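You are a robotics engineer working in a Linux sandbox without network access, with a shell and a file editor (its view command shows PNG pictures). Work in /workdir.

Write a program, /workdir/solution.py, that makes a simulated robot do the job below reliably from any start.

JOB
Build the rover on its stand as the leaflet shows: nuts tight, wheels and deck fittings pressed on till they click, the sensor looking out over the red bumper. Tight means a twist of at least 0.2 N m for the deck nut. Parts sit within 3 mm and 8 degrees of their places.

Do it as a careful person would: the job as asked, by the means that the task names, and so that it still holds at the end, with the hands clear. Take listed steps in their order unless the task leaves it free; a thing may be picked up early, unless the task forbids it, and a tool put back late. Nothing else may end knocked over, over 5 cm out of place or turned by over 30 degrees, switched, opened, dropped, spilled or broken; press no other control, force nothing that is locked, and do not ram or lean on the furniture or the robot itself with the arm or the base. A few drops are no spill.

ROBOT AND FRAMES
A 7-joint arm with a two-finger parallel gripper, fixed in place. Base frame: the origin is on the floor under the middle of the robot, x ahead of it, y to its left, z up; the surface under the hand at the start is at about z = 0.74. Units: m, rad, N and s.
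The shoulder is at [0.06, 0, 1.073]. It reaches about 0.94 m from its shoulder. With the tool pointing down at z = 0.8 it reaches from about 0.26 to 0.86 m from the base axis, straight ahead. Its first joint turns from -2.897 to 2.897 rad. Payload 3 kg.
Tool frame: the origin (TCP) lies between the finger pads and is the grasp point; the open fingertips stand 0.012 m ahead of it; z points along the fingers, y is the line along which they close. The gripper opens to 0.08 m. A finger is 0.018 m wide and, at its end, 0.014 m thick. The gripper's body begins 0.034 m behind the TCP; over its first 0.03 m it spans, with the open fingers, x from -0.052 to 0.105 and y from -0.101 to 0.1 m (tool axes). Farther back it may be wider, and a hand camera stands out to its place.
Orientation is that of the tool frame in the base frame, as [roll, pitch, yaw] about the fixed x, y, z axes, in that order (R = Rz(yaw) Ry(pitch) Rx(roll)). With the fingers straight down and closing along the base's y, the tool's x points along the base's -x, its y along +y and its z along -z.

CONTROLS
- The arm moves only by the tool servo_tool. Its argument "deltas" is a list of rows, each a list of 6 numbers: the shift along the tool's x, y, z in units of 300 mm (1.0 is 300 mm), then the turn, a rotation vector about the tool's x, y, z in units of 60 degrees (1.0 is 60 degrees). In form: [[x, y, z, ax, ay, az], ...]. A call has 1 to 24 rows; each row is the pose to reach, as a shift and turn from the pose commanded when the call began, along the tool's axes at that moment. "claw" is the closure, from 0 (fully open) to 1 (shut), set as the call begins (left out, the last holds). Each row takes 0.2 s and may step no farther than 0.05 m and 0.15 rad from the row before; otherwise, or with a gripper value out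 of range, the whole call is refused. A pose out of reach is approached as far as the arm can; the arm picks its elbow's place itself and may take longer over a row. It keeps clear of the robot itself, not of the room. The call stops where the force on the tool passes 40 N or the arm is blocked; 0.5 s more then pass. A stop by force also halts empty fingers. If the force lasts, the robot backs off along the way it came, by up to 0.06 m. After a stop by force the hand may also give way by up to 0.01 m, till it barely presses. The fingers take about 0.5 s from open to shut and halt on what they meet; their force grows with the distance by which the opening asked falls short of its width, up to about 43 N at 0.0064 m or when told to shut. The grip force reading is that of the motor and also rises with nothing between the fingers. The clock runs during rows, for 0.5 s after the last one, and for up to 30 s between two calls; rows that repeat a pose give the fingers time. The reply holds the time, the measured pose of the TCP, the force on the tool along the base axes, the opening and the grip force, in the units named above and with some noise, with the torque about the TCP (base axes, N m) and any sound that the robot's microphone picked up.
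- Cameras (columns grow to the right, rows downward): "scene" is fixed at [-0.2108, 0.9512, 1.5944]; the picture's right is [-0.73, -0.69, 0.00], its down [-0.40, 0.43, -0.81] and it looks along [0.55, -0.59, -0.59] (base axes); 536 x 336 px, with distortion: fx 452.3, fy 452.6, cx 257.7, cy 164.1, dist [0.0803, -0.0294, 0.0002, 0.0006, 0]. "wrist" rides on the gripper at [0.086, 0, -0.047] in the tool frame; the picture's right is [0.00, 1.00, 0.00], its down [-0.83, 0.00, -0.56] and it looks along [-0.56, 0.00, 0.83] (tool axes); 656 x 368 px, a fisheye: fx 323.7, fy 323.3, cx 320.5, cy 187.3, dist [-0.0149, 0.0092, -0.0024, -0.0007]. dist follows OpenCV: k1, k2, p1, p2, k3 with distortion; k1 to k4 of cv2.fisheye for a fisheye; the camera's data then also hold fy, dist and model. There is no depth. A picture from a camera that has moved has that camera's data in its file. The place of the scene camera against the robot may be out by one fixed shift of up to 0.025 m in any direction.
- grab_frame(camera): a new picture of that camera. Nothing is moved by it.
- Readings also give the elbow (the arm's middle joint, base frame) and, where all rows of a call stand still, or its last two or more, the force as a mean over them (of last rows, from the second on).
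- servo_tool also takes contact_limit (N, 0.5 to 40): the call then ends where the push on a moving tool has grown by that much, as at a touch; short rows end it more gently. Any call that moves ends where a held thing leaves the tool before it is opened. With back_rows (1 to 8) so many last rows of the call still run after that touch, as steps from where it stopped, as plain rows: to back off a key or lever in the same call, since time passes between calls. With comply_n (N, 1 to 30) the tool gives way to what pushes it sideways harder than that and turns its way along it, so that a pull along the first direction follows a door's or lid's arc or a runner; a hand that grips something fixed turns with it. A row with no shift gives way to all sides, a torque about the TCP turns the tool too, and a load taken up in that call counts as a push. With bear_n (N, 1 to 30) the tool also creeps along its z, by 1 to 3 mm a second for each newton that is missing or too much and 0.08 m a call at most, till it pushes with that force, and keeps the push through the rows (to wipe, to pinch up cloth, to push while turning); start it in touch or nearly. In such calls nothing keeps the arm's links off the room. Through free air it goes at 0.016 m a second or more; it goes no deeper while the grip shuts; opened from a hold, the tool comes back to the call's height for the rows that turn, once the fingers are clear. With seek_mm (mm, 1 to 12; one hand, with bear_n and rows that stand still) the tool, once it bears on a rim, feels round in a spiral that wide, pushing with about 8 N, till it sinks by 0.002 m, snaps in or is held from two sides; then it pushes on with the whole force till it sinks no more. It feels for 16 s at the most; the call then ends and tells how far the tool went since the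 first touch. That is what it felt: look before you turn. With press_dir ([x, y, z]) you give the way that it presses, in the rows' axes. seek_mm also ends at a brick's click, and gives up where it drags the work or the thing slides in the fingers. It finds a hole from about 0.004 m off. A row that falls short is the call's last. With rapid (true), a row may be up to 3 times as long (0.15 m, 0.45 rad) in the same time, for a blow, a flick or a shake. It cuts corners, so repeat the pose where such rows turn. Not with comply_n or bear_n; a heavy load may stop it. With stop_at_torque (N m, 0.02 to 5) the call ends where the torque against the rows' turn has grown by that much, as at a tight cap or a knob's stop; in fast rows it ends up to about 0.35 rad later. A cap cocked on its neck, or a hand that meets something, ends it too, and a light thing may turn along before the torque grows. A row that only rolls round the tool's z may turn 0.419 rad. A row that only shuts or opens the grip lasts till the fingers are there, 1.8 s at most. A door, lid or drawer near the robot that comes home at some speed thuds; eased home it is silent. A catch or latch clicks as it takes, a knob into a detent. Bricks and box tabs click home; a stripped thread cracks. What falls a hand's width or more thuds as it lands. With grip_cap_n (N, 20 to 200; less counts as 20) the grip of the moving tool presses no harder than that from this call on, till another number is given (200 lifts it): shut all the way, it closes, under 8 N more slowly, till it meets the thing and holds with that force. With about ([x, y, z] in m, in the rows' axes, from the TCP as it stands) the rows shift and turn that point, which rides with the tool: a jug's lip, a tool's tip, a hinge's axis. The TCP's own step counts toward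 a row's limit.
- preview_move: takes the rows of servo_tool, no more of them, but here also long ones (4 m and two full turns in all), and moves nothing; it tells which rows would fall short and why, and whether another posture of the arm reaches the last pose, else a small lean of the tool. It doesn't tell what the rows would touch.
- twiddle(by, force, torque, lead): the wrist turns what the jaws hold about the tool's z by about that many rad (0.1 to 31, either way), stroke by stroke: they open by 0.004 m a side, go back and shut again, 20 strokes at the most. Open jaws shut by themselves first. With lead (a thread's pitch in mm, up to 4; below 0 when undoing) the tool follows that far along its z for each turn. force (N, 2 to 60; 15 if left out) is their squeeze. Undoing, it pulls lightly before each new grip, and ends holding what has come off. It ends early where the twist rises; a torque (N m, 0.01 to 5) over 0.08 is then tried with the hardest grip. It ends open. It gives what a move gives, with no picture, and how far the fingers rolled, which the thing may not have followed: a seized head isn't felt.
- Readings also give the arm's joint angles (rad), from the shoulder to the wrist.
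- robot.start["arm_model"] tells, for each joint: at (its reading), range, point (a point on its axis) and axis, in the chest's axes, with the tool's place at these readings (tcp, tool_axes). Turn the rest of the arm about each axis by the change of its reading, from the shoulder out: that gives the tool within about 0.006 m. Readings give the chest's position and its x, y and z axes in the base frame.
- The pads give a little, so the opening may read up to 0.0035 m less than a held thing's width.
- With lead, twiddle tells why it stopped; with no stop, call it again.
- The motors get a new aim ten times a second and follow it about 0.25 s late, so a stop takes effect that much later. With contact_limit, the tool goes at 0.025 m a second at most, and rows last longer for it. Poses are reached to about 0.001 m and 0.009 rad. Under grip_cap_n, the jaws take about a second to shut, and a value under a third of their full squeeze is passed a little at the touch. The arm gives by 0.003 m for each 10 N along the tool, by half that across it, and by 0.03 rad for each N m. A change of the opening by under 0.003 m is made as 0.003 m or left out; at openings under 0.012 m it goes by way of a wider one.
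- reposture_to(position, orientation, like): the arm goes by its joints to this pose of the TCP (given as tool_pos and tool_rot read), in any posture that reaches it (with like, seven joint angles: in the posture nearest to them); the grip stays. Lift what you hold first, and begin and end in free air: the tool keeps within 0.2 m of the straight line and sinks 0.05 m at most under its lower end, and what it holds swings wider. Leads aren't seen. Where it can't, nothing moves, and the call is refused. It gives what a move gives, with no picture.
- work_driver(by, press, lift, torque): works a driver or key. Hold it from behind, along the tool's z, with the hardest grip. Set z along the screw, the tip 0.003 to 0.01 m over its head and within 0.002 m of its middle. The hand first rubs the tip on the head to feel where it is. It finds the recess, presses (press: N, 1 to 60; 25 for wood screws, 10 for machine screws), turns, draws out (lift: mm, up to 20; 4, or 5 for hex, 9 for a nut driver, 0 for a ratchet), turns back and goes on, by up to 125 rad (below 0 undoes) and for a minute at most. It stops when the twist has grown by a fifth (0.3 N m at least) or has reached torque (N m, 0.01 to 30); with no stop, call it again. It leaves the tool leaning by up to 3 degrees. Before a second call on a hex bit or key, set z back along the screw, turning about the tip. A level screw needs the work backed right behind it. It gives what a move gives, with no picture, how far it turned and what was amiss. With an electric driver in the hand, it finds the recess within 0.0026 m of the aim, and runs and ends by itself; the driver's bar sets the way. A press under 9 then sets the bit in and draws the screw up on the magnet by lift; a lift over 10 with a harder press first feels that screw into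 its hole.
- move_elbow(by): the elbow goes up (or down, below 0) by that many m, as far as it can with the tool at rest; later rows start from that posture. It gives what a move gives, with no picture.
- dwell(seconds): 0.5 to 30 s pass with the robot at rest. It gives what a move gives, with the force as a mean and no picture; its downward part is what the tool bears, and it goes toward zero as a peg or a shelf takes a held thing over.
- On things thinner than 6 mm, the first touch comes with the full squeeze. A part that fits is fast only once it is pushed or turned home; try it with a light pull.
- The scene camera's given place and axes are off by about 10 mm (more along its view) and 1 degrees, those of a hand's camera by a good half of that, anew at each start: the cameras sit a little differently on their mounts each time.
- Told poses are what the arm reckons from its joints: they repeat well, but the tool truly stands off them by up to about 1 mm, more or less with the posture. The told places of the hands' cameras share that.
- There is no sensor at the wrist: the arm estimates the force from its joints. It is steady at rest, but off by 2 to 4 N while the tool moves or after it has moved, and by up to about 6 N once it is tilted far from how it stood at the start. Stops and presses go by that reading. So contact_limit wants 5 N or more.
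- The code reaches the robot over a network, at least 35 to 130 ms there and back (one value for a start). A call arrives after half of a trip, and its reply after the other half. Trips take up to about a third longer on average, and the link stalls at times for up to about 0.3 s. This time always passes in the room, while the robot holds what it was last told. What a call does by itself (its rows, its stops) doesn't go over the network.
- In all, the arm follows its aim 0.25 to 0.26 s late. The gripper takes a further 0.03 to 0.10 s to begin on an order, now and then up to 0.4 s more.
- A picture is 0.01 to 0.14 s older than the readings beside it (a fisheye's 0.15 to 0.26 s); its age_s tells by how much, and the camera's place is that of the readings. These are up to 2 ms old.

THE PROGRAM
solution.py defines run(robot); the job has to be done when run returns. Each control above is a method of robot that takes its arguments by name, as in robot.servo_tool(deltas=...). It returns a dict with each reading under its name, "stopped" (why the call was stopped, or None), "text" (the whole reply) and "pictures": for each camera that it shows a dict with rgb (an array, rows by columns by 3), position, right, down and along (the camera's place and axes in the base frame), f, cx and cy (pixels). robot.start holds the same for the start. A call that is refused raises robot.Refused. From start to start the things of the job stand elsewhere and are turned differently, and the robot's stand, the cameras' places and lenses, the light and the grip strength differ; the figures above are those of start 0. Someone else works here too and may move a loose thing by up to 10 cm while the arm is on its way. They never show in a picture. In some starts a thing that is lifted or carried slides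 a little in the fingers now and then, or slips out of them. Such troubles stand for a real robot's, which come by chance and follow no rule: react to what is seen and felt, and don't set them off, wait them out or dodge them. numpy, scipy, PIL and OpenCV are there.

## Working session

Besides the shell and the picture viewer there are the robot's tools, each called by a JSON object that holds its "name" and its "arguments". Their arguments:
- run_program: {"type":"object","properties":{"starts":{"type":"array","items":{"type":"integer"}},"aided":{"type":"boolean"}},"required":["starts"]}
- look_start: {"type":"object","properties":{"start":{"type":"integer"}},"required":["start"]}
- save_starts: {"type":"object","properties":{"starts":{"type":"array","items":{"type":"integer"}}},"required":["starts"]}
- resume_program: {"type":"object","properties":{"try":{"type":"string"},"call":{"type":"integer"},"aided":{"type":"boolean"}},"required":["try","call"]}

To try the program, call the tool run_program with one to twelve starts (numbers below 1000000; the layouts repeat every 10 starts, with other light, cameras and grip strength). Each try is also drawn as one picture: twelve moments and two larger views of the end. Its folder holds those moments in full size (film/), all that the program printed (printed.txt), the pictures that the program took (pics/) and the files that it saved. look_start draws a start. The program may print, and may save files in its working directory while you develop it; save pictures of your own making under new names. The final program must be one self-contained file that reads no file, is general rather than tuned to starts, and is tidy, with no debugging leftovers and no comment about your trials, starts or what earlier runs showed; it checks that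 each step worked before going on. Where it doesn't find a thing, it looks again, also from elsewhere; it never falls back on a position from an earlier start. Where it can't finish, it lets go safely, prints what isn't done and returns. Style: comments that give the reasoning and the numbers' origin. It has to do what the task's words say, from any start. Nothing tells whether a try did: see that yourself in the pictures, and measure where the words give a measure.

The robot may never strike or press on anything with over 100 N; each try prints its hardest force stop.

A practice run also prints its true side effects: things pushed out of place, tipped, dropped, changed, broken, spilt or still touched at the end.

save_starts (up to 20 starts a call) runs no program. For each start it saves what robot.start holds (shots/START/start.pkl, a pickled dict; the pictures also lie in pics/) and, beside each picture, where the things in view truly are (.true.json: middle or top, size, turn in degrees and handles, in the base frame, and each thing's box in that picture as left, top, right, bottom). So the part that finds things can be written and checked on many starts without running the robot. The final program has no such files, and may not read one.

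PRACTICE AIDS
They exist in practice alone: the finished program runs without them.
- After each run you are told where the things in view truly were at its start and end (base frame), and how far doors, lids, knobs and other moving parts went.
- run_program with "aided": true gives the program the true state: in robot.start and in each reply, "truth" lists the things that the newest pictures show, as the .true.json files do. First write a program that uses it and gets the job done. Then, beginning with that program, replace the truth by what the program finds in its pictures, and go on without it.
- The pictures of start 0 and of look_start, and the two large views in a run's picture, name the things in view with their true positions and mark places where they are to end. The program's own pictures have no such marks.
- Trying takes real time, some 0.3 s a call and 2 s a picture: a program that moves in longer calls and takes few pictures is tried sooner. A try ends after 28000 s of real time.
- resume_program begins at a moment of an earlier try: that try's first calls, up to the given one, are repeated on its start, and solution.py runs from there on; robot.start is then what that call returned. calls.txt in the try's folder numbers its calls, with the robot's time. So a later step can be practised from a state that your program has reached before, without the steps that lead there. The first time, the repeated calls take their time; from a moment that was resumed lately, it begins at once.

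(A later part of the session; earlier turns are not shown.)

```bash
cd /workdir && wc -l src/* && cat src/f_arm.py
```

```text
   103 src/a_geom.py
   208 src/b_solid.py
   142 src/c_shapes.py
   172 src/d_picture.py
   421 src/e_find.py
   321 src/f_arm.py
   299 src/g_plan.py
   235 src/h_scene.py
   226 src/i_job.py
   176 src/j_job.py
   164 src/z_dev.py
  2467 total


# ---------------------------------------------------------------------------
# The arm
# ---------------------------------------------------------------------------
class Trouble(Exception):
    """A step did not go as planned; the caller makes things safe and tries again."""


class Kinematics:
    """The arm's own model, to tell beforehand what it can reach and along which way."""

    def __init__(self, start):
        model = start["arm_model"]
        chest = pose(start["chest position"], np.array(start["chest axes"]).T)
        self.at = np.array(model["at"])
        self.low, self.high = np.array(model["range"]).T
        self.points = apply(chest, model["point"])
        self.axes = unit(np.array(model["axis"]) @ chest[:3, :3].T)
        tool = np.array(model["tool_axes"])
        self.home = chest @ frame(tool[2], tool[0], model["tcp"])
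        self.shoulder = self.points[0]
        self.cross = np.cross(np.eye(3), self.axes[:, None])

    def forward(self, q):
        """Tool poses, joint points and joint axes for a batch of postures."""
        n = len(q)
        R, p = np.tile(np.eye(3), (n, 1, 1)), np.zeros((n, 3))
        points, axes = np.zeros((n, 7, 3)), np.zeros((n, 7, 3))
        a = (q - self.at)[..., None, None]
        turns = np.eye(3) + np.sin(a) * self.cross + (1 - np.cos(a)) * (self.cross @ self.cross)
        for j in range(7):
            points[:, j], axes[:, j] = R @ self.points[j] + p, R @ self.axes[j]
            R = R @ turns[:, j]
            p = points[:, j] - R @ self.points[j]
        T = np.tile(np.eye(4), (n, 1, 1))
        T[:, :3, :3], T[:, :3, 3] = R, p
        return T @ self.home, points, axes

    def seed(self, T):
        """The plain elbow-up posture that faces each pose."""
        q = np.tile([0.0, 0.6, 0.0, 1.9, 0.0, 0.6, 0.0], (len(T), 1))
        wrist = T[:, :3, 3] - 0.2 * T[:, :3, 2] - self.shoulder
        q[:, 0] = np.arctan2(wrist[:, 1], wrist[:, 0])
        now = self.forward(q)[0]
        spin = Rotation.from_matrix(now[:, :3, :3].transpose(0, 2, 1) @ T[:, :3, :3]).as_quat()
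        middle = (self.low[6] + self.high[6]) / 2
        q[:, 6] = middle + wrap(2 * np.arctan2(spin[:, 2], spin[:, 3]) - middle)
        return q

    def solve(self, T, q=None, margin=0.08):
        """Damped least squares for a batch of poses: postures, and which are reached."""
        T = np.asarray(T)
        q = self.seed(T) if q is None else np.array(np.broadcast_to(q, (len(T), 7)))
        margin = np.broadcast_to(margin, len(T))[:, None]
        low, high = self.low + margin, self.high - margin
        low[:, 3:4] = 0.47 + 3.5 * margin  # the elbow is stretched at 0.47 rad; at 0.75 there are 7 mm to spare
        q = np.clip(q, low, high)
        miss, live = np.full(len(T), np.inf), np.arange(len(T))
        for k in range(30):
            now, points, axes = self.forward(q[live])
            spin = np.cross(now[:, :3, :3], T[live, :3, :3], axis=1).sum(2) / 2
            error = np.hstack([T[live, :3, 3] - now[:, :3, 3], 0.3 * spin])
            size = np.linalg.norm(error, axis=1) + ((now[:, :3, :3] * T[live, :3, :3]).sum((1, 2)) < 1)
            go = (size > 0.0005) & ((k < 8) | (size < 0.97 * miss[live]))
            miss[live], live = size, live[go]
            if not len(live):
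                break
            J = np.concatenate([np.cross(axes, now[:, None, :3, 3] - points), 0.3 * axes], 2)[go]
            free = np.ones((len(live), 7, 1))
            for _ in range(2):  # a joint that is at its end and pushed outward sits the step out
                W = J * free
                step = (W @ np.linalg.solve(W.transpose(0, 2, 1) @ W + 0.0004 * np.eye(6), error[go, :, None]))[..., 0]
                free[((q[live] <= low[live]) & (step < 0)) | ((q[live] >= high[live]) & (step > 0))] = 0
            step /= np.maximum(1, np.abs(step).max(1, keepdims=True) / 0.4)
            q[live] = np.clip(q[live] + step, low[live], high[live])
        return q, miss < 0.001


FAR = 0.02  # clearances beyond this are not told apart
HAND_BOXES = np.array([np.r_[s.T[:3, 3], s.half] for s in PALM.solids + FINGER.solids])


class Room:
    """Everything that the hand has to keep off."""

    def __init__(self, bodies, leaflet):
        self.leaflet = leaflet
        self.floor = 0 if leaflet else 0.27  # till the leaflet is found, the hand stays above its height
        self.clouds = [b.points for b in bodies + [leaflet] if b]
        self.balls = np.reshape([np.r_[b.middle, b.shape.radius] for b in bodies + [leaflet] if b], (-1, 4))
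        self.tops = [(ball[:2], ball[3], cloud[:, 2].max()) for ball, cloud, _ in zip(self.balls, self.clouds, bodies)]

    def points(self, middle, radius, lowest, stride=1):
        close = np.linalg.norm(self.balls[:, :3] - middle, axis=1) < self.balls[:, 3] + radius + FAR
        points = np.vstack([self.clouds[i][::stride] for i in np.flatnonzero(close)] + [np.zeros((0, 3))])
        return points[points[:, 2] > lowest - FAR]

    @staticmethod
    def boxes(opening):
        middle, half = HAND_BOXES[:, :3].copy(), HAND_BOXES[:, 3:]
        middle[len(PALM.solids):, 1] += opening / 2
        return middle, half

    @staticmethod
    def height(tool, opening=0.04):
        """How far the hand's lowest corner is above the table."""
        middle, half = Room.boxes(opening)
        x, y, z = tool[2, :3]
        return (middle @ [x, -abs(y), z] - half @ np.abs([x, y, z])).min() + tool[2, 3] - TABLE_Z

    def clearance(self, tool, opening):
        """The least distance from the hand to any thing.  The hand is alike on both sides of its y = 0."""
        middle, half = self.boxes(opening)
        for stride in (15, 1):  # a few of the points mostly show a collision already
            points = self.points(apply(tool, [0.02, 0, -0.08]), 0.17, TABLE_Z + self.height(tool), stride)
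            p = tool[:3, :3].T @ (points - tool[:3, 3]).T
            p[1] = np.abs(p[1])
            p = p[:, (p[2] < 0.012 + FAR) & (p[1] < 0.102 + FAR) & (np.abs(p[0] - 0.027) < 0.079 + FAR)]
            squares = sum(np.maximum(np.abs(p[i] - middle[:, i, None]) - half[:, i, None], 0) ** 2 for i in range(3))
            if not squares.all():
                break
        return np.sqrt(squares.min(initial=FAR ** 2))

    def load_clearance(self, body):
        points = self.points(body.middle, body.shape.radius, body.points[:, 2].min())
        points = points[np.linalg.norm(points - body.middle, axis=1) < body.shape.radius + FAR]
        return min(body.distance(points).min(), FAR) if len(points) else FAR

    def links_clear(self, joints):
        """For a batch of postures: whether wrist and forearm, 65 mm thick about their axes, pass."""
        links = np.stack([joints[:, 5], 0.6 * joints[:, 5] + 0.4 * joints[:, 3]], 1)
        clear = links[..., 2] > TABLE_Z + 0.08
        for middle, radius, top in self.tops:
            clear &= (links[..., 2] > top + 0.07) | (np.linalg.norm(links[..., :2] - middle, axis=2) > radius + 0.07)
        if self.leaflet:
            clear &= self.leaflet.distance(links) > 0.08
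        return clear.all(1)


# The wrist camera in the tool frame, as far as choosing viewpoints needs it.
CAMERA = frame([-0.56, 0, 0.83], EY, (0.086, 0, -0.047))
OPEN = 0.08
CARRY = 0.028  # how far above the table a part is carried
LEVERS = np.array([0.8, 0.8, 0.5, 0.5, 0.25, 0.25, 0.15])  # how far each joint swings the hand, in m per rad


class Arm:
    def __init__(self, robot):
        self.robot, self.reading = robot, robot.start
        self.kinematics = Kinematics(robot.start)
        self.mount = np.eye(4)
        self.load = None  # the part in the fingers ...
        self.hold = None  # ... and the tool's pose in that part's frame
        self.heard = ""
        self.failed = []  # the tool's poses in which taking a part went wrong

    @property
    def T(self):
        return pose(self.reading["tool_pos"], Rotation.from_euler("xyz", self.reading["tool_rot"]).as_matrix())

    @property
    def opening(self):
        return self.reading["grip_width"]

    @property
    def force(self):
        return np.array(self.reading["force"])

    def failed_at(self, part):
        return [tool for tool in self.failed if part.distance(tool[None, :3, 3])[0] < 0.012]

    def call(self, control, **arguments):
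        try:
            self.reading = getattr(self.robot, control)(**arguments)
        except self.robot.Refused as refusal:
            raise Trouble(f"{control} was refused: {refusal}")
        self.heard += "".join(line for line in self.reading["text"].splitlines() if line.startswith("heard"))
        if self.load:
            self.load.T = self.T @ inv(self.hold)
        return self.reading

    def rows(self, poses, **options):
        """Pass through these poses.  Returns whether the arm went all the way.

        A call's rows count from the pose last commanded, for which the measured one stands in."""
        origin = self.T
        for i in range(0, len(poses), 20):
            steps = [inv(origin) @ T for T in poses[i:i + 20]]
            deltas = [[float(v) for v in np.r_[D[:3, 3] / 0.3, rotvec(D) / (60 * DEG)]] for D in steps]
            reply = self.call("servo_tool", deltas=deltas, **options)
            if reply["stopped"] or "out of reach" in reply["text"]:
                return False
            origin = origin @ steps[-1]
        return True

    def line(self, T, step=0.02, **options):
        distance, angle = gap(self.T, T)
        n = int(max(distance / step, angle / 0.1)) + 1
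        return self.rows([blend(self.T, T, k / n) for k in range(1, n + 1)], **options)

    def grip(self, opening):
        self.rows([self.T], claw=closure(opening))

    def picture(self):
        time.sleep(0.7)  # the arm settles, and the picture is up to 0.26 s old
        data = self.robot.grab_frame(camera="wrist")["pictures"]["wrist"]
        return Picture(data, self.mount, fingers(self.T, self.opening))

    def strain(self, poses, room, bold=False):
        """A cost for each pose that grows toward the joints' ends.

        It is inf where the arm can't get with its links clear of things and, unless bold, its elbow fairly upright."""
        if not len(poses):
            return np.zeros(0)
        model = self.kinematics
        q, good = model.solve(poses, margin=0.04 if bold else 0.08)
        good &= (np.abs(q[:, 2]) < (1.5 if bold else 0.8)) & room.links_clear(model.forward(q)[1])
        excess = np.maximum([q[:, 3] - 2.75, 1.1 - q[:, 3], np.abs(q[:, 2]) - 0.3, -0.15 - q[:, 5]], 0)
        roll = q[:, 6] - (model.low[6] + model.high[6]) / 2
        return np.where(good, [8, 4, 3, 4] @ excess + roll ** 2 / 12, np.inf)

    def margin(self, T, room, openings):
        """How far the hand at T, with any of these openings, and what it holds keep off things and off the table."""
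        clear = min(room.height(T) - room.floor, *(room.clearance(T, opening) for opening in openings))
        return min(clear, room.load_clearance(Body(self.load.shape, T @ inv(self.hold)))) if self.load else clear

    def passes(self, T, room, openings):
        """Whether the hand may go across at T, even if a loose thing has been moved.

        The empty hand passes over the tallest of them (a wheel, 61 mm).  A load goes just
        over the flat ones (24 mm), so that it has not far to fall if it slips out."""
        lowest = room.height(T)
        if self.load:
            lowest = min(lowest, apply(T @ inv(self.hold), self.load.shape.points)[:, 2].min() - TABLE_Z)
        return lowest > (CARRY if self.load else 0.07) and self.margin(T, room, openings) > 0.65 * FAR

    def across(self, ends, room, openings, least):
        """Postures from above one end to above the other: no lower than `least`, nor higher than need be."""
        model = self.kinematics
        n = int(np.abs(ends[1] - ends[0]) @ LEVERS / 0.015) + 2
        seeds, index = np.linspace(*ends, n), np.arange(n)
        poses = model.forward(seeds)[0]
        a, b = poses[[0, -1], :3, 3]
        heights = np.maximum(np.linspace(a[2], b[2], n), least)
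        if self.load and not least:  # the hand turns about its load, which stays over the table
            reach, angle = np.linspace(np.hypot(*a[:2]), np.hypot(*b[:2]), n), np.linspace(heading(a), heading(b), n)
            poses[:, 0, 3], poses[:, 1, 3] = reach * np.cos(angle), reach * np.sin(angle)
            heights[1:-1] = min(a[2], b[2])
        base = np.where(index < n / 2, a[2], b[2])
        postures, blocked = seeds.copy(), np.ones(n, bool)
        for attempt in range(16):
            poses[:, 2, 3], before = (heights - 0.012 * np.abs(index - index[:, None])).max(1), poses[:, 2, 3].copy()
            new = np.flatnonzero(blocked | (poses[:, 2, 3] != before))
            # Away from the ends the arm draws back from its joints' limits, so it may not follow exactly.
            spare = 0.05 + 0.02 * np.minimum(index, index[::-1]) + 1.5 * np.maximum(poses[:, 2, 3] - base, 0)
            postures[new] = model.solve(poses[new], seeds[new], np.minimum(spare[new], 0.2))[0]
            reached, joints, _ = model.forward(postures[new])
            blocked[new] = [not (clear and self.passes(T, room, openings))
                            for T, clear in zip(reached, room.links_clear(joints))]
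            if not blocked.any():
                return postures
            heights = poses[:, 2, 3] + blocked * (0.008 + 0.003 * attempt)
        return None

    def way(self, goal, room, openings, least):
        """Poses that lead up, across and down to the goal; None if there is no room."""
        model = self.kinematics
        ends = model.solve([self.T], self.reading["joint angles"], 0.02)[0][0], model.solve([goal])[0][0]
        stops = self.across(ends, room, openings, least)
        if stops is None:
            return None
        legs = []
        for T, q, top in zip((self.T, goal), ends, model.forward(stops[[0, -1]])[0]):
            rise = np.linspace(0, max(top[2, 3] - T[2, 3], 0), 5)[1:-1]
            legs.append([q, *model.solve([moved(T, h * EZ) for h in rise], q, np.minimum(0.05 + 1.5 * rise, 0.2))[0]])
        stops = [*legs[0], *stops, *legs[1][::-1]]
        q = np.vstack([np.linspace(u, v, int(np.abs(v - u) @ LEVERS / 0.012) + 2)[1:]
                       for u, v in zip(stops, stops[1:])])
        poses = model.forward(q)[0]
        # Going up and down, the way may be nearly as narrow as it is at its ends.
        narrow = min(3 * MM, *(0.6 * self.margin(T, room, openings) - MM for T in (self.T, goal)))
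        return [self.T, *poses, goal] if all(self.margin(T, room, openings) > narrow for T in poses) else None

    def travel(self, goal, room, opening=None):
        """Go to the goal, within a few mm, at 0.2 m/s or with a load at half that."""
        options = {} if opening is None else {"claw": closure(opening)}
        openings = [self.opening] + [opening] * len(options)  # the fingers move on the way
        # The arm places its elbow itself, so it may fall short where the model would not; a higher way helps then.
        for least in (0, 0.92, 0.98, 1.08):
            way = self.way(goal, room, openings, least)
            if way:
                self.rows(thin(way, 0.022 if self.load else 0.04, 0.135), **options)
                if self.reading["stopped"]:
                    raise Trouble("the part slipped out" if "left the tool" in self.reading["text"] else
                                  "the arm was stopped on its way")
                distance, angle = gap(self.T, goal)
                if distance < 0.008 and angle < 0.05:
                    return
            note("travel: no way" if not way else "travel: fell short", least)  #D
        raise Trouble("the arm finds no way to get there")


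def closure(opening):
    return float(np.clip(1 - opening / OPEN, 0, 1))


def thin(poses, step, angle):
    """As few of the poses after the first as keep the steps between them this short, and cut no corner."""
    kept = [poses[0]]
    for last, T in zip(poses, poses[1:]):
        chord, before = T[:3, 3] - kept[-1][:3, 3], last[:3, 3] - kept[-1][:3, 3]
        if np.linalg.norm(chord) > step or gap(T, kept[-1])[1] > angle or \
                np.linalg.norm(np.cross(before, unit(chord))) > 4 * MM:
            kept.append(last)
    return kept[1:] + [poses[-1]]


def lean(T):
    """The tool's angle from straight down."""
    return np.arccos(np.clip(-T[2, 2], -1, 1))
```

```bash
cd /workdir && cat src/g_plan.py
```

```text
# ---------------------------------------------------------------------------
# Planning how to take a part and where to put it
# ---------------------------------------------------------------------------
GAP = 2 * MM      # the least that the hand keeps from any thing
LOW = 1.6 * MM    # ... and from the table, whose height is better known
HOVER = 0.065     # from this far behind a grasp the camera sees the part in the middle of its picture
RELEASE = 5 * MM  # the fingers let go by opening this much wider than the part
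TILTS = range(-60, 61, 5)
SHALLOW = (0, 0), (6 * MM, 0), (0, 5 * MM), (0, 9 * MM)  # in a tight place the fingers stop short, backward or upward


class Seat:
    """Where a part belongs: its pose on the chassis, the way it goes on, and how far that is from the first touch."""

    def __init__(self, name, T, entry, way=-EZ):
        self.kind, self.T, self.entry, self.way = KINDS[name], T, entry * MM, way
        self.clicks = name in ("wheel", "control unit", "beacon", "sensor")
        self.loose = 7 * MM if name == "nut" else 0  # a nut slides on only as far as its thread
        self.part = None
        self.tries = 0


def seats():
    """The leaflet's steps 2 to 10, in its order."""
    def at(x, y, z, R=np.eye(4)):
        return shift(x * MM, y * MM, z * MM) @ R

    # Each motor's shaft points outward, its yellow end toward the nearer end of the chassis.
    motors = [at(39 * sx, 40 * sy, 11, frame(-sx * sy * EZ, -sx * EX)) for sx, sy in CORNERS]
    return [
        [Seat("power pack", at(0, 0, 9.5), 6)],
        [Seat("motor", T, 6) for T in motors],
        [Seat("spacer", at(52 * s, 0, 11), 40) for s in (1, -1)],
        [Seat("deck", at(0, 0, 22), 18)],
        [Seat("nut", at(52 * s, 0, 33), 14) for s in (1, -1)],
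        [Seat("wheel", at(58.5 * sx, 65.4 * sy, 11, frame(sy * EY, EX)), 10, -sy * EY) for sx, sy in CORNERS],
        [Seat("control unit", at(0, 0, 37), 16)],
        [Seat("beacon", at(95, 38 * s, 26), 8) for s in (1, -1)],
        [Seat("sensor", at(95, 0, 26), 9)]]


class Grasp:
    def __init__(self, hold, width, cost, rest):
        self.hold, self.width, self.cost = hold, width, cost  # hold: the tool's pose in the part's frame
        self.rest = rest  # how the part is to lie when it is set down
        self.least = width  # the width once the part has squared up to the pads
        self.opening = self.exit = None


def grasps(kind, T, tilts, rest=None, skews=(0,), aside=0):
    """Ways to hold a part that lies at T, tilted about the closing axis by each of these degrees.

    With a rest, they also serve to set it down that way up; without, to fit it.  To pull the part out
    of a corner, a grasp may be skewed by so many degrees off its axes, or lie aside of its middle."""
    found, rests = [], None if rest is None else rest @ kind.alike
    for (rank, (point, axis, least)), skew in itertools.product(enumerate(kind.grips), skews):
        axes = ring(24) if not kind.fold and not axis[2] else np.array([axis, -axis])
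        for y in axes @ (rot_z(skew * DEG) @ T)[:3, :3].T:
            if abs(y[2]) > (0.05 if skew else 0.55):
                continue
            upright, width = frame(-EZ + y * y[2], np.cross(EZ, y), apply(T, point)) @ shift(aside), least
            if skew:
                # Gripped near its diagonal, the part would square up the other way round.
                breadth = np.ptp(kind.shape.points @ np.cross(T[2, :3], rot_z(-skew * DEG)[:3, :3] @ y @ T[:3, :3]))
                if abs(skew) * DEG > 0.75 * np.arctan2(breadth, least):
                    continue
                p = apply(inv(upright) @ T, kind.shape.points)
                across = p[np.abs(p[:, 0]) < 0.012, 1]
                upright, width = upright @ shift(y=(across.min() + across.max()) / 2), np.ptp(across)
            for tilt, (back, up) in itertools.product(tilts, [(0, 0)] if rest is None else SHALLOW):
                tool = moved(upright @ rot_y(tilt * DEG) @ shift(z=-back), up * EZ)
                rise = max(LOW - Room.height(tool, width + 0.016), kind.rise if rest is None else 0)
                hold, more, steep, down = inv(T) @ moved(tool, rise * EZ), 0, abs(tilt) * DEG, None
                if rest is not None:
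                    down = rests[(rests[:, 2, :3] @ hold[:3, 2]).argmin()]
                    more = max(LOW - Room.height(down @ hold, width + 0.01), 0)
                    hold, steep = moved(hold, more * down[2, :3]), max(steep, lean(down @ hold))
                # The pads reach 12 mm past the TCP, so it may stand off the grip's point by nearly that.
                off = rise + back + up
                if max(off, more) < 11.5 * MM and off + more < 18 * MM and steep < 61 * DEG and width < OPEN - 7 * MM:
                    cost = rank + (off + more + abs(aside)) / (8 * MM) + 3 * steep + 6 * abs(y[2])
                    cost += 3 * bool(skew) + abs(skew) / 20
                    found.append(Grasp(hold, width, cost, down))
                    found[-1].least = min(least, width)
    return found


class Planner:
    """Plans for one part, among the bodies that are there besides it.

    A bold plan may stretch the arm, swing the elbow far out, come at the part from close by and take it off-centre."""

    def __init__(self, arm, part, bodies, leaflet, chassis, targets, spots, bold):
        self.arm, self.kind, self.chassis, self.spots = arm, part.kind, chassis, spots
        self.failed = arm.failed_at(part)
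        self.place = part.middle
        self.bold, self.hover = bold, 0.4 * HOVER if bold else HOVER
        self.goals = [(seat, chassis @ seat.T @ S) for seat in targets for S in part.kind.alike]
        self.seatings = {}
        self.room = Room(bodies, leaflet)

    def strain(self, tools):
        """The arm's strain at each of these poses or at the hover behind it."""
        tools = np.reshape(tools, (-1, 4, 4))
        strain = self.arm.strain(tools, self.room, self.bold)
        good = strain < np.inf
        hovers = tools[good] @ shift(z=-self.hover)
        strain[good] = np.maximum(strain[good], self.arm.strain(hovers, self.room, self.bold))
        return strain

    def entry(self, tool, opening):
        """The clearance of the hand as it comes down its own axis to the pose."""
        clear = FAR
        for back in (0, 0.012, 0.03, HOVER):
            clear = min(clear, self.room.clearance(tool @ shift(z=-back), opening))
            if clear < 0.5 * GAP:
                break
        return clear

    def exit(self, T, grasp):
        """The steps by which to lift the held part out; None if it is hemmed in."""
        tool = T @ grasp.hold
        back = -tool[:3, 2]
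        snug = min(self.room.load_clearance(Body(self.kind.shape, T)), 1.5 * MM) - 0.5 * MM

        def free(step, hand=GAP, load=snug):
            return self.room.clearance(moved(tool, step), grasp.width) > hand and \
                self.room.load_clearance(Body(self.kind.shape, moved(T, step))) > load

        # From under the rover a part first has to come out sideways.
        ways = [(0 * EZ, EZ), (0 * EZ, back)] + [(d * out, EZ) for d in (0.015, 0.04, 0.07)
                                                 for out in (*self.outward(T), unit(back * [1, 1, 0]))]
        for aside, way in ways:
            path = [3 * MM * EZ + aside * k for k in (0.5, 1)]
            path += [path[-1] + d * way for d in (0.008, 0.018, 0.03, 0.045, HOVER)]
            if all(map(free, path)) and self.arm.strain([moved(tool, path[-1])], self.room, self.bold)[0] < np.inf:
                roomy = way is EZ and all(free(step, 3 * GAP, 3 * GAP) for step in path[-3:])
                return path[:-2] if roomy else path  # in the open, the way across takes over from 33 mm up
        return None

    def outward(self, T):
        """The directions that lead a part at T away from the chassis."""
        x, y = (np.sign(apply(inv(self.chassis), T[:3, 3])[i]) * self.chassis[:3, i] for i in (0, 1))
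        return x, y, unit(x + y)

    def can_take(self, T, grasp):
        """Whether the hand gets in and out.  Settles how wide it opens and which way it leaves."""
        tool = T @ grasp.hold
        if Room([Body(self.kind.shape, T)], None).clearance(tool, grasp.width + 6 * MM) < 1.2 * MM:
            return False
        for spare, least in ((16, 2 * GAP), (11, 1.5 * GAP), (7, GAP)):
            grasp.opening = min(grasp.width + spare * MM, OPEN)
            if self.entry(tool, grasp.opening) >= least:
                grasp.exit = self.exit(T, grasp)
                return grasp.exit is not None
        return False

    def takes(self, T, options):
        """Those of the grasps that can be made, the plain and roomy ones first.

        The dearer a check, the later it comes: each stage can only add to the cost of a grasp."""
        failures = [sum(gap(T @ g.hold, tool)[1] < 0.3 for tool in self.failed) for g in options]
        queue = sorted((options[i].cost + 4 * n, i, 0) for i, n in enumerate(failures) if n < 2 or self.bold)
        while queue:
            if queue[0][2] == 0:
                batch = [heapq.heappop(queue) for _ in range(min(len(queue), 100))]
                fresh = [(cost, i) for cost, i, stage in batch if stage == 0]
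                strains = self.strain([T @ options[i].hold for _, i in fresh])
                reached = [(cost + strain, i, 1) for (cost, i), strain in zip(fresh, strains) if strain < np.inf]
                for item in [b for b in batch if b[2]] + reached:
                    heapq.heappush(queue, item)
                continue
            cost, i, stage = heapq.heappop(queue)
            grasp = options[i]
            if stage == 1:
                room = self.room.clearance(T @ grasp.hold, grasp.width + 7 * MM)
                if room >= GAP:
                    heapq.heappush(queue, (cost + 3 * max(1 - room / 0.01, 0), i, 2))
            elif self.can_take(T, grasp):
                grasp.cost = cost
                yield grasp

    def shifts(self, T, rest):
        """The grasps with which the part can be taken and set down in this rest."""
        kind = self.kind
        stays = (rest @ kind.alike)[:, 2, :3].dot(T[2, :3]).max() > 0.98
        skews = (-40, -20, 20, 40) if stays and (kind.fold or abs(T[2, 2]) < 0.5) else ()
        steep = range(-15, 16, 5)
        if self.bold:
            aside = 10 * MM if kind.fold else 5 * MM  # a round part has to touch well within the 18 mm of the pads
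            ways = (TILTS, 0), (steep, aside), (steep, -aside)
            yield from self.takes(T, [g for tilts, x in ways for g in grasps(kind, T, tilts, rest, (0, *skews), x)])
        else:
            yield from self.takes(T, grasps(kind, T, TILTS, rest))
            if kind.fold:
                yield from self.takes(T, [g for x in (3.5, -3.5) for g in grasps(kind, T, steep, rest, aside=x * MM)])
            yield from self.takes(T, grasps(kind, T, TILTS, rest, skews))

    def effort(self, T):
        """The cost of the easiest way to get the part out at all."""
        rest = max(self.kind.rests, key=lambda R: (R @ self.kind.alike)[:, 2, :3].dot(T[2, :3]).max())
        return next((g.cost for g in self.shifts(T, rest)), np.inf)

    def seating(self, grasp):
        """The best seat for a part held so, and the tool's pose there; None if the hand can't get to any.

        Parts are fitted with the tool pointing down, except that a wheel may be held at a slant."""
        hold = grasp.hold if self.kind.fold else rot_z(-heading(grasp.hold[:, 1])) @ grasp.hold
        key = tuple(np.round(np.r_[hold[:3, 3] / MM, hold[:3, 1:3].ravel() * 10]) + 0.0)
        if key not in self.seatings:
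            limit = (50 if self.kind.name == "wheel" else 3) * DEG
            goals = [(seat, T @ hold) for seat, T in self.goals if lean(T @ hold) < limit]
            costs = self.strain([tool for _, tool in goals]) + \
                [4 * lean(tool) + 8 * np.linalg.norm(tool[:2, 3] - self.place[:2]) for _, tool in goals]
            best = np.inf, None
            for cost, i in sorted(zip(costs, itertools.count())):
                seat, tool = goals[i]
                if cost < best[0]:
                    start = moved(tool, -self.chassis[:3, :3] @ seat.way * (seat.entry + 0.012))
                    clear = min(self.entry(tool, grasp.width + RELEASE), self.entry(start, grasp.width))
                    cost += 3 * max(1 - clear / 0.006, 0)
                    if clear > 0.5 * GAP and cost < best[0]:
                        best = cost, goals[i]
            self.seatings[key] = best[1]
        return self.seatings[key]

    def direct(self, T):
        """A grasp with which the part goes straight to a seat: (grasp, seat, the tool's pose there), or None."""
        wheel = self.kind.name == "wheel"
        if not self.turns_needed(T):
            options = grasps(self.kind, T, (0, 10, -10, 20, -20, 32, -32, 45, -45) if wheel else (0,))
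            for grasp in itertools.islice(self.takes(T, options), 30):
                if self.seating(grasp):
                    return (grasp, *self.seating(grasp))
        return None

    def turns_needed(self, T):
        """How many quarter turns lie between a part at T and the nearest of its seats."""
        nearest = max(T[2, :3] @ goal[2, :3] for _, goal in self.goals)
        if self.kind.name == "wheel":  # lying with its cap up, it is taken and fitted at a slant
            return int(T[2, 2] < -0.7)
        return int(round(np.arccos(np.clip(nearest, -1, 1)) / (np.pi / 2)))

    def puts(self, start, grasp):
        """Poses in which the part, taken so from the start, can be set down at a free spot; the short ways first."""
        poses = [shift(*spot) @ rot_z(yaw) @ grasp.rest for spot in self.spots for yaw in np.arange(0, 360, 30) * DEG]
        tools = [T @ grasp.hold for T in poses]
        costs = self.strain(tools) + np.arange(len(tools)) // 12 * 0.3
        for i in np.argsort(costs + [0.5 * gap(start, T)[1] for T in poses]):
            if costs[i] < 3 and self.entry(tools[i], grasp.width + 2 * RELEASE) > 3 * GAP and \
                    self.room.load_clearance(Body(self.kind.shape, poses[i])) > 0.015:
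                yield poses[i]

    def staged(self, T, must_turn=False):
        """A grasp and a pose on the table that bring the part nearer to being fitted: (grasp, pose), or None.

        That is a quarter turn toward its seat or, failing that, a move to where such a turn or the fitting works."""
        needed, tried, detours = self.turns_needed(T), set(), []
        for rest in sorted(self.kind.rests, key=self.turns_needed):
            turns = self.turns_needed(rest)
            if turns > needed - must_turn:
                break
            for grasp in itertools.islice(self.shifts(T, rest), 6 if must_turn else 16):
                for put in itertools.islice(self.puts(T, grasp), 12 if must_turn else None):
                    key = tuple(np.round(put[:3, 2 * (not self.kind.fold):].ravel(), 2) + 0.0)
                    if key in tried:
                        continue
                    tried.add(key)
                    if self.direct(put) or 0 < turns < needed:
                        return grasp, put
                    if turns and not must_turn and (turning := self.staged(put, True)):
                        detours.append((turning[0].cost, (grasp, put)))
                        # A quarter turn with room to spare costs about 5, and still works if the part rolls a little.
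                        if turning[0].cost < 6:
                            return grasp, put
                if detours:
                    return min(detours, key=lambda d: d[0])[1]
        return None


def free_spots(part, bodies, chassis, table):
    """Roomy places to set the part down: between things that lie on the table, in easy reach, off the rover."""
    grid = np.stack(np.meshgrid(np.arange(-0.3, 0.3, 0.015), np.arange(-0.6, 0.6, 0.015), 0), -1).reshape(-1, 3)
    grid = grid[(np.abs(grid[:, 0] - 0.01) > 0.16) | (np.abs(grid[:, 1]) > 0.15)]
    points = apply(chassis, grid)
    points[:, 2] = TABLE_Z + 0.01
    reach = np.hypot(points[:, 0], points[:, 1])
    inside = np.array([cv2.pointPolygonTest(table, (float(x), float(y)), True) for x, y, _ in points])
    room = np.min([b.distance(points) for b in bodies], 0) - min(part.shape.radius, 0.06)
    merit = np.minimum(room, 0.07) - 0.3 * np.maximum(np.abs(reach - 0.53) - 0.13, 0) \
        + 0.3 * np.minimum(inside, 0.08) - 0.08 * np.linalg.norm(points - part.middle, axis=1)
    merit[(inside < 0.5 * part.shape.radius) | (room < 0.015) | (reach < 0.33)] = -np.inf
    spots = []
    while len(spots) < 8 and merit.max() > -np.inf:
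        spots.append(points[merit.argmax(), :2])
        merit[np.linalg.norm(points[:, :2] - spots[-1], axis=1) < 0.05] = -np.inf
    return spots
```

```bash
cd /workdir && cat src/h_scene.py src/i_job.py
```

```text
# ---------------------------------------------------------------------------
# What lies where
# ---------------------------------------------------------------------------
HIGH, CLOSE = 0.38, 0.21  # viewing distances: from above the leaflet, and for exact poses
ON_SEAT = np.r_[[0.7 * MM] * 3, [1 * DEG] * 3]  # the play of a part on its seat


class Scene:
    def __init__(self, arm):
        self.arm = arm
        self.chassis = self.leaflet = self.table = None
        self.fixed, self.parts = [], []

    def bodies(self, *but):
        return [b for b in self.fixed + self.parts if b is not self.arm.load and b not in but]

    def room(self, *but):
        return Room(self.bodies(*but), self.leaflet)

    def loose(self, kind=None):
        return [p for p in self.parts if not p.fitted and kind in (None, p.kind)]

    def at(self, x, y):
        """The point on the table at this place in the chassis' axes."""
        return np.r_[apply(self.chassis.T, [x, y, 0])[:2], TABLE_Z]

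    def look(self, target, distance, facing=None, tilt=15, part=None):
        """A picture of the target, as nearly from this distance, heading and tilt as the arm can; None if it can't.

        If the target is a part, views in which other things hide it count as worse."""
        facing = heading(target) if facing is None else facing
        room, views = self.room(), []
        turns = 0, 25, -25, 50, -50, 90, -90, 130, -130
        for more, turned, steeper in itertools.product((0, 0.05, 0.1), turns, (0, 15, 30)):
            ahead = level(facing + turned * DEG)
            along = np.sin((tilt + steeper) * DEG) * ahead - np.cos((tilt + steeper) * DEG) * EZ
            camera = frame(along, np.cross(ahead, along), target - (distance + more) * along)
            hiding = 250 * hidden(part, camera[:3, 3], self.bodies(part)) if part else 0
            views.append((500 * more + abs(turned) + 1.2 * steeper + hiding, camera @ inv(CAMERA)))
        views = [T for _, T in sorted(views, key=lambda v: v[0]) if room.height(T) > room.floor + 0.012]
        views = [T for T, strain in zip(views, self.arm.strain(views, room)) if strain < 2.5]
        for T in itertools.islice((T for T in views if room.clearance(T, OPEN) > 0.9 * FAR), 4):
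            try:
                self.arm.travel(T, room)
                return self.arm.picture()
            except Trouble as trouble:
                note("look:", trouble)  #D
                continue
        return None

    def find_chassis(self):
        """Look at the blue patches of the first pictures, then all over the table.  Returns a picture of it."""
        first = self.arm.reading["pictures"]
        pictures = Picture(first["scene"]), Picture(first["wrist"], hand=fingers(self.arm.T, self.arm.opening))
        patches = [b for p in pictures for b in blobs(p, p.labels, ROVER.key, ROVER.rests[0][2, 3])]
        spots = [spot for spot, area in sorted(patches, key=lambda b: -b[1])
                 if area > 0.002 and 0.3 < np.hypot(*spot[:2]) < 0.9]
        for spot in spots[:3] + [0.6 * level(a * DEG) for a in (0, 30, -30, 60, -60)]:
            picture = self.look(np.r_[spot[:2], TABLE_Z], HIGH)
            found = search(ROVER, 1, [picture], [], lambda p: True, **UNTRUE) if picture else []
            note("chassis", spot, [p.score for p in found])  #D
            if found and found[0].score > FAIR:
                self.chassis = Part(ROVER, levelled(found[0].T))
                self.fixed = [self.chassis, Body(STAND, self.chassis.T)]
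                return picture
        raise Trouble("the chassis is nowhere to be seen")

    def survey(self):
        """Find the chassis, the leaflet and the parts, and true up the camera's mount on the way."""
        pictures = [self.find_chassis()]
        back = heading(-self.chassis.T[:, 0])
        pictures += [self.look(self.at(-0.03, y), HIGH) for y in (-0.16, -0.36, 0.16, 0.36)]
        pictures = [p for p in pictures if p]
        self.leaflet = find_leaflet(pictures, self.chassis)
        if not self.leaflet:
            pictures += filter(None, [self.look(self.at(-0.2, y), HIGH + 0.05, back) for y in (0.15, -0.15)])
            self.leaflet = find_leaflet(pictures, self.chassis)
        if not self.leaflet:
            raise Trouble("the leaflet, which the arm has to keep off, is nowhere to be seen")
        middle = self.chassis.middle
        close = [p for p in (self.look(middle, CLOSE, back + a * DEG, tilt) for a, tilt in
                             ((100, 20), (55, 35), (0, 15), (-55, 35), (-100, 20))) if p]
        for _ in range(2):  # the second time, each picture starts close to the truth
            self.arm.mount, share = calibrate(self.chassis, close + pictures, self.arm.mount)
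        self.fixed[1].T = self.chassis.T
        for picture in pictures:
            picture.T = picture.told @ self.arm.mount
        self.leaflet = find_leaflet(pictures, self.chassis) or self.leaflet
        note("mount", self.arm.mount[:3, 3] / MM, rotvec(self.arm.mount) / MM, share, self.chassis.T[:3, 3])  #D
        if share < 0.4:
            raise Trouble("the chassis does not look as the leaflet shows it")
        self.gather(pictures + close)
        self.sweep()
        for wheel in self.loose(KINDS["wheel"]):
            under = shift(*wheel.T[:2, 3], TABLE_Z) @ rot_z(heading(wheel.T[:, 2]) + np.pi / 2)
            self.fixed.append(Body(CRADLE, under))
        outline = np.vstack([b.points[:, :2] for b in self.bodies()])
        self.table = cv2.convexHull(outline.astype(np.float32))

    def sweep(self):
        """While parts are missing, look the whole work place over from one side and then from the other."""
        for turned in (45, -45):
            if self.missing():
                spots = [self.at(x, y) for y in (-0.4, -0.2, 0, 0.2, 0.4) for x in (0.13, -0.13)]
                views = [self.look(spot, 0.27, heading(spot) + turned * DEG, 20) for spot in spots]
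                views = [p for p in views if p]
                self.gather(views, fallen=True)
                for spot in spots[::3]:
                    self.gather_askew(views, spot)

    def missing(self):
        return {kind: n for kind in KINDS.values() if (n := kind.count - sum(p.kind is kind for p in self.parts)) > 0}

    def on_table(self, spots, margin=-0.01):
        """Which spots are on the work place and not on or behind the leaflet, whose print shows the parts too."""
        x, y, _ = apply(inv(self.chassis.T), spots).T
        _, aside, before = apply(inv(self.leaflet.T), spots).T
        return (-0.33 < x) & (x < 0.4) & (abs(y) < 0.7) & ((before > margin) | (abs(aside) > LEAFLET_WIDTH / 2 + 0.04))

    def around(self, spot, radius):
        return lambda spots: self.on_table(spots, 0.02) & (np.linalg.norm((spots - spot)[..., :2], axis=-1) < radius)

    def gather(self, pictures, fallen=False):
        """Add the missing parts that these pictures show.  A doubtful one gets a close look first."""
        doubtful = []
        for kind, wanted in self.missing().items():
            found = search(kind, wanted, pictures, self.bodies() + [self.leaflet], self.on_table, fallen)
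            note("gather", kind.name, [round(p.score, 2) for p in found])  #D
            self.parts += [p for p in found if sure(p)][:wanted]
            doubtful += [p for p in found[:wanted + 2] if not sure(p)]
        for guess in sorted(doubtful, key=lambda p: -p.score):
            if guess.kind in self.missing() and not any(overlap(guess, p) for p in near(guess, self.parts, 0)):
                picture = self.look(guess.middle, CLOSE - 0.03, part=guess)
                found = search(guess.kind, 1, [picture], self.bodies() + [self.leaflet],
                               lambda spot: np.linalg.norm(spot - guess.middle) < 0.03, fallen) if picture else []
                note("close", guess.kind.name, guess.middle, guess.score, [round(p.score, 2) for p in found])  #D
                self.parts += [p for p in found[:1] if p.score > FAIR]

    def gather_askew(self, pictures, spot):
        """Add a missing part that lies on or against something near the spot, if close looks bear it out."""
        for kind in self.missing():
            known = self.bodies() + [self.leaflet]
            views = [p for p in pictures if np.linalg.norm(p.eye - spot) < 0.45 and p.inside(p.project(spot))]
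            part = rummage(kind, views[:5], known, self.around(spot, 0.2)) if views else None
            note("askew", kind.name, part and (part.score, part.share, part.middle))  #D
            if part and part.score > 0.12:
                views = self.views(part.middle, CLOSE - 0.03, (0, 75, -75), part)
                again = rummage(kind, views, known, self.around(part.middle, 0.06)) if len(views) > 1 else None
                judge(part, views, known, ASKEW, reaches=WIDE)
                part = again if again and again.score * again.weight > part.score * part.weight else part
                note("askew close", part.score, part.share, mm(part.T), truly(part))  #D
                if len(views) > 1 and part.score > (0.15 if part.share > 0.7 else 0.8 * FAIR):
                    part.vouched = True
                    self.parts.append(part)

    def confirm(self, part, pictures):
        """Fit a loose part anew to close pictures.  Returns whether it is still there."""
        others = self.bodies(part)
        rivals = [Part(part.kind, part.T @ flip) for flip in part.kind.flips]
        rivals = [p for p in rivals if abs(p.points[:, 2].min() - part.points[:, 2].min()) < MM]
        # Some views hardly tell a part from its flipped self; then what was seen before stands.
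        best = max(rivals, key=lambda p: judge(p, pictures, others, reaches=WIDE) + 0.07 * (p is rivals[0]))
        note("confirm", part.kind.name, [round(float(p.score), 2) for p in rivals], best.share, mm(inv(part.T) @ best.T), truly(best))  #D
        # In the hand's shadow the paints may fail, but not the edges.
        there = bool(best.score > FAIR or best.share > (0.5 if len(pictures) > 1 else 0.3 if part.vouched else 0.65))
        part.weight = best.weight
        if part.vouched and len(pictures) == 1 and part.weight < GLIMPSE:  # it is hidden from here, but was just seen
            return True
        if there:  # how a round part is turned about its axis can't be seen, so that stays as it was
            part.T = best.T if part.kind.fold else frame(best.T[:3, 2], part.T[:3, 0], best.T[:3, 3])
        return there

    def views(self, spot, distance, turns=(0, 60, -60), part=None):
        return [p for p in (self.look(spot, distance, heading(spot) + a * DEG, 25, part) for a in turns) if p]

    def look_under_rover(self):
        """Slanting pictures from all four sides show what has rolled under the rover's edge, into its shade."""
        edges = [self.at(x, y) for x, y in ((0.08, 0), (0, 0.05), (-0.08, 0), (0, -0.05))]
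        pictures = [p for p in (self.look(e + 0.03 * EZ, 0.22, heading(self.at(0, 0) - e), 40) for e in edges) if p]
        self.gather(pictures, fallen=True)
        self.gather_askew(pictures, self.chassis.middle)
        spots = [self.at(x, y) for x in np.arange(-0.14, 0.15, 0.04) for y in np.arange(-0.12, 0.13, 0.04)]
        for kind in self.missing():
            part = trace(kind, pictures, self.bodies(), spots) if kind.key == COLOUR["white"] else None
            if part and part.share > 0.4:  # chance outlines stay under that
                part.vouched = self.confirm(part, self.views(part.middle, CLOSE, (0, 75, -75), part) + pictures)
                self.parts += [part] * part.vouched

    def review(self, spot):
        """Look a place over: strike off the loose parts that are gone from it, and find what is missing."""
        spot = np.r_[spot[:2], TABLE_Z + 0.02]
        pictures = self.views(spot, 0.25)
        self.refit_rover(pictures)
        for part in self.loose():
            if np.linalg.norm(part.middle - spot) < 0.16 and seeing(part, pictures, 3):
                part.vouched = self.confirm(part, seeing(part, pictures, 3))
                if not part.vouched and (part.weight > GLIMPSE or self.arm.failed_at(part)):  # else it is just hidden
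                    self.parts.remove(part)
        self.gather(pictures, fallen=True)
        self.gather_askew(pictures, spot)
        if self.missing() and np.linalg.norm(spot - self.chassis.middle) < 0.3:
            self.look_under_rover()
        self.sweep()

    def seated(self, part, offset=0):
        """Whether the part is seen on its seat, or this far off; if one picture leaves a doubt, from more sides."""
        def sits(pictures, least):
            seen, free = Part(part.kind, moved(part.T, offset)), Part(part.kind, part.T)
            others = near(part, self.bodies())
            share, _ = fit(seen, pictures, others, ON_SEAT, reaches=(3, 2, 2))
            note("seated", part.kind.name, share, _, mm(inv(part.T) @ seen.T), truly(part))  #D
            # With one end up on a wall, a long part still meets many of its edges, but more if the fit may tilt it.
            askew = part.kind.name in ("power pack", "motor", "deck") and \
                fit(free, pictures, others, ASKEW, reaches=WIDE)[0] > share + 0.1 and free.off(part.T) > 3.5 * MM
            note("ASKEW", free.off(part.T) / MM) if askew else 0  #D
            return share > least and not askew

        return sits([self.arm.picture()], 0.3) or sits(self.views(part.middle, CLOSE), 0.2)

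    def refit_rover(self, pictures):
        """The chassis has about a millimetre of play in its stand.  Follow it, with all that is on it."""
        fitted = [p for p in self.parts if p.fitted]
        decks = [p for p in fitted if p.kind.name == "deck"]
        body = decks[0] if decks else self.chassis
        seen = Body(body.shape, body.T)
        others = self.bodies(body) + ([self.arm.load] if self.arm.load else [])
        share, weight = fit(seen, pictures, others, np.array([1.5 * MM, 1.5 * MM, 0.01 * MM, 1e-5, 1e-5, 1.5 * DEG]))
        note("rover", share, weight, mm(inv(body.T) @ seen.T), truly(seen))  #D
        if share > 0.5 and weight > 30:
            change = seen.T @ inv(body.T)
            change = frame(EZ, change[:3, 0], change[:3, 3])  # squared up, or rounding errors would treble each time
            for part in [self.chassis] + fitted:
                part.T = change @ part.T


# ---------------------------------------------------------------------------
# Handling one part
# ---------------------------------------------------------------------------
# How well the camera places a part between the pads, in the tool's axes.
IN_HAND = np.array([1.2 * MM, 0.8 * MM, 1 * MM, 0.3 * DEG, 2 * DEG, 0.3 * DEG])
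TOUCH = 7  # N: just above the noise of the force reading


class Hand:
    def __init__(self, arm, scene):
        self.arm, self.scene = arm, scene
        self.grasp = self.origin = None  # how the part in the fingers was taken, and where it lay

    def take(self, part, grasp, planner):
        """Returns False, with the part untouched, if a close look calls for a new plan."""
        arm, scene, name = self.arm, self.scene, part.kind.name
        before = part.T
        arm.failed.append(before @ grasp.hold)  # till it has worked
        arm.travel(before @ grasp.hold @ shift(z=-planner.hover), scene.room(), grasp.opening)
        if not scene.confirm(part, [arm.picture()]):
            raise Trouble(f"the {name} is not where it was")
        tool = part.T @ grasp.hold
        distance, angle = gap(before @ grasp.hold, tool)
        if distance > 5 * MM or angle > 8 * DEG or planner.entry(tool, grasp.opening) < 0.5 * GAP:
            arm.failed.pop()
            return False
        for limit in (TOUCH, TOUCH + 3):  # a single touch may be the reading's noise
            if arm.line(tool, 0.005, contact_limit=limit) or gap(arm.T, tool)[0] < 3 * MM:
                break
        else:
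            self.withdraw()
            raise Trouble(f"the fingers met something on their way round the {name}")
        error = inv(tool) @ arm.T
        arm.grip(0)
        note("gripped", name, arm.opening, grasp.width, mm(error), arm.force, "lean", lean(tool) / DEG)  #D
        if not grasp.least - 4 * MM < arm.opening < grasp.width + 2.5 * MM:
            arm.grip(grasp.opening)
            self.withdraw()
            raise Trouble(f"the {name} is not squarely in the fingers")
        # The pads centre the part and square it up; only the arm's error along them stays.
        arm.load, arm.hold = part, grasp.hold @ shift(error[0, 3], 0, error[2, 3]) @ rot_y(rotvec(error)[1])
        self.grasp, self.origin = grasp, arm.T @ inv(arm.hold)
        if not arm.rows([moved(arm.T, step) for step in grasp.exit]) and arm.reading["stopped"] or not self.holding():
            raise Trouble(f"the {name} did not come along")
        arm.failed.pop()
        return True

    def holding(self):
        return self.arm.opening > self.grasp.least - 5 * MM

    def withdraw(self):
        self.arm.line(self.arm.T @ shift(z=-HOVER))

    def release(self, spare):
        """Open by this much more than the part's width, and draw the hand back."""
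        self.arm.load = None
        self.arm.grip(self.arm.opening + spare + 2 * MM)  # the opening reads up to 2 mm short
        self.withdraw()

    def check_hold(self, picture):
        """See whether the part has slid down between the pads, and allow for that."""
        arm, part = self.arm, self.arm.load
        others, trials = near(part, self.scene.bodies()), []
        for drop in np.array([0, 3, 5, 7, 9, 11]) * MM:
            seen = Part(part.kind, moved(part.T, -drop * EZ))
            share, _ = fit(seen, [picture], others, IN_HAND, arm.T, (4, 3, 2, 2))
            trials.append((share, (part.middle - seen.middle)[2]))
        share, drop = max(trials)
        note("in hand", part.kind.name, trials[0][0], share, drop / MM, arm.opening, truly(arm.load, arm.T))  #D
        if share > 0.42 and drop > 2.2 * MM:  # a chance match stays under 0.4; the camera is good to 2 mm
            note("SLID")  #D
            part.T = moved(part.T, -drop * EZ)
            arm.hold = inv(part.T) @ arm.T

    def put(self, T, steps=(0.033 * EZ, 0.012 * EZ)):
        """Set the part down at T, coming in by these steps.  It may hang up to 12 mm lower than it was taken."""
        arm, part = self.arm, self.arm.load
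        arm.travel(moved(T @ arm.hold, steps[0]), self.scene.room())
        tool = T @ arm.hold
        if arm.rows([moved(tool, step) for step in steps], contact_limit=TOUCH + 3):
            arm.line(moved(tool, -0.008 * EZ), 0.003, contact_limit=TOUCH)
        note("put", part.kind.name, mm(inv(T) @ part.T))  #D
        if not self.holding():
            raise Trouble(f"the {part.kind.name} has slipped out")
        if gap(arm.T, tool)[0] > 0.012 and T is not self.origin:
            arm.line(moved(arm.T, 0.03 * EZ))
            raise Trouble(f"something is where the {part.kind.name} was to be set down")
        arm.line(moved(arm.T, 0.7 * MM * EZ))  # so that it does not spring when it is let go
        part.T, part.vouched = T, False
        self.release(self.grasp.opening - self.grasp.width if T is self.origin else 2 * RELEASE)

    def put_back(self):
        self.put(self.origin, self.grasp.exit[::-1])

    def install(self, seat, goal):
        """Fit the part in the hand; goal is its pose on the seat, in the chassis' frame."""
        arm, scene = self.arm, self.scene
        part, chassis, name = arm.load, scene.chassis, arm.load.kind.name
        way = chassis.T[:3, :3] @ seat.way

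        def tool(short):
            return moved(chassis.T @ goal @ arm.hold, -way * short)

        def short():
            return (tool(0)[:3, 3] - arm.T[:3, 3]) @ way

        def engaged():
            """Past the rim, no shorter than a slide in the pads explains, and on the axis but for the rover's play."""
            return short() < min(seat.entry - 3 * MM, 12 * MM) and gap(tool(short()), arm.T)[0] < 3.5 * MM

        def home():
            note("   short", short() / MM, mm(inv(tool(short())) @ arm.T))  #D
            if not self.holding():
                raise Trouble(f"the {name} has slipped out")
            # The depth is known to a millimetre; a motor with one end caught on its wall stays 1.7 mm short or more.
            return "snap" in arm.heard if seat.clicks else short() < seat.loose + 1.2 * MM

        def bear(force, **options):
            arm.rows([arm.T] * 3, bear_n=force, press_dir=[float(v) for v in way @ arm.T[:3, :3]], **options)

        arm.travel(tool(seat.entry + 0.025), scene.room())
        picture = arm.picture()
        self.check_hold(picture)
        scene.refit_rover([picture])
        arm.heard, seat.tries = "", seat.tries + 1
        if arm.line(tool(seat.entry + 0.011)) and self.holding():
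            arm.line(tool(-0.006), 0.003, contact_limit=10)
        # On the rim the hand feels for the hole.  Push fits catch 3 mm before home, and take up to 30 N.
        if not home() and not seat.clicks:
            bear(12)
        missed = False
        if not home() and (short() > 3.5 * MM or not seat.clicks):
            bear(25 if seat.clicks else 12, seek_mm=4 if seat.tries == 1 else 6)
            missed = "stopped" not in arm.reading["text"]  # it felt round till its time was up
        for force in (18, 28, 38) * seat.clicks:
            if not missed and not home() and engaged():
                arm.line(tool(-0.016), 0.002, contact_limit=force)
        done = home()
        self.ease(way)
        # A push fit that has gone part of the way on is not pulled off again: the rover would come with it.
        if not done and (missed or not engaged()):
            arm.line(moved(arm.T, -way * (seat.entry + 0.025 - short())))
            raise Trouble(f"the {name} did not find its seat")
        self.finish(seat, part, chassis.T @ goal, None if done else short())

    def ease(self, way):
        """Take the push off.  The arm gives 0.3 mm for each N."""
        if -self.arm.force @ way > 6:
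            self.arm.line(moved(self.arm.T, way * (self.arm.force @ way) * 0.35 * MM))

    def rescue(self, seat, part, home, tool, width):
        """Finish a part that lies on its own seat.  At home, `tool` would hold it across this width."""
        arm = self.arm
        arm.travel(tool @ shift(z=-HOVER), self.scene.room(), width + 2 * RELEASE)
        if seat.loose:
            arm.line(moved(tool, (part.T[2, 3] - home[2, 3]) * EZ), 0.005, contact_limit=TOUCH + 3)
            arm.grip(0)
        self.finish(seat, part, home, (home - part.T)[:3, 3] @ self.scene.chassis.T[:3, :3] @ seat.way)

    def finish(self, seat, part, home, short):
        """Screw or press home a part that is this short of it (None: it clicked), leave it, and check that it sits."""
        arm, scene = self.arm, self.scene
        part.fitted, seat.part = True, part
        try:
            if seat.loose:
                self.screw(home[:3, 3])
            if arm.load or seat.loose:
                self.release(RELEASE)
            part.T = home
            if seat.loose:  # tightening turns the rover in its stand, by up to 2 degrees
                scene.refit_rover([arm.picture()])
            if not (short is None or self.press(seat, short) if seat.clicks else scene.seated(part)):
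                raise Trouble(f"the {part.kind.name} does not sit on its seat")
        except Trouble:
            seat.part = arm.load = None
            scene.parts.remove(part)
            raise
        if part.kind.name in ("nut", "wheel"):  # these shift the rover, which is best measured from above its middle
            scene.refit_rover(scene.views(scene.chassis.middle, CLOSE, (0,)))

    def press(self, seat, short):
        """Push a part home with the tips of the shut fingers.  Returns whether it clicked or was home already."""
        arm, part = self.arm, seat.part
        way = self.scene.chassis.T[:3, :3] @ seat.way
        if not self.scene.seated(part, -way * max(short, 0)):
            return False
        back = part.T[:3, 3] + way * (part.points - part.T[:3, 3]).dot(way).min()
        # On a wheel's cap it is the edge of the fingertips that bears, so the hand leans out by 11 degrees.
        tool = frame(0.2 * way - EZ, way * np.sign(arm.T[:3, 0] @ way) if abs(way[2]) < 0.5 else arm.T[:3, 0], back)
        tool = tool @ shift(-9 * MM * round(tool[:3, 0] @ way), 0, -12 * MM)
        start = moved(tool, -way * (seat.entry + 0.01))
        arm.travel(start, self.scene.room(), 0)
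        arm.heard = ""
        for force in (20, 38):
            if "snap" not in arm.heard:
                arm.line(moved(tool, 0.016 * way), 0.002, contact_limit=force)
        self.ease(way)
        short = (tool[:3, 3] - arm.T[:3, 3]) @ way
        note("pressed", short / MM, arm.heard)  #D
        arm.line(start)
        return "snap" in arm.heard or -3 * MM < short < 1 * MM

    def screw(self, axis):
        """Run the nut down its thread (1 mm pitch, about 40 rad) and tighten it to well over 0.2 N m."""
        arm = self.arm
        arm.load = None
        arm.grip(arm.opening + 9 * MM)
        arm.line(frame(-EZ, arm.T[:3, 0], np.r_[axis[:2], arm.T[2, 3]]))
        for call in range(6):  # the wrist gets about 17 rad done in a call
            risen = "stopped" in arm.call("twiddle", by=31, force=20, torque=0.45, lead=1)["text"]
            if (risen or call >= 2) and self.tight():
                return
        print("The twist of a nut could not be felt to rise; it was turned till the pads slipped.")

    def tight(self):
        """Whether the nut, tried slowly with the hardest grip, stands up to 0.22 N m within 0.15 rad."""
        arm = self.arm
        arm.rows([arm.T @ rot_z(-0.14 * k) for k in range(1, 6)])
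        arm.rows([arm.T @ rot_z(0.1 * k) for k in range(1, 3)])  # takes up the joint's own friction
        arm.grip(0)
        arm.rows([arm.T @ rot_z(0.015 * k) for k in range(1, 11)], stop_at_torque=0.22)
        tight = "torque grew" in arm.reading["text"]
        arm.grip(arm.opening + 9 * MM)
        return tight
```

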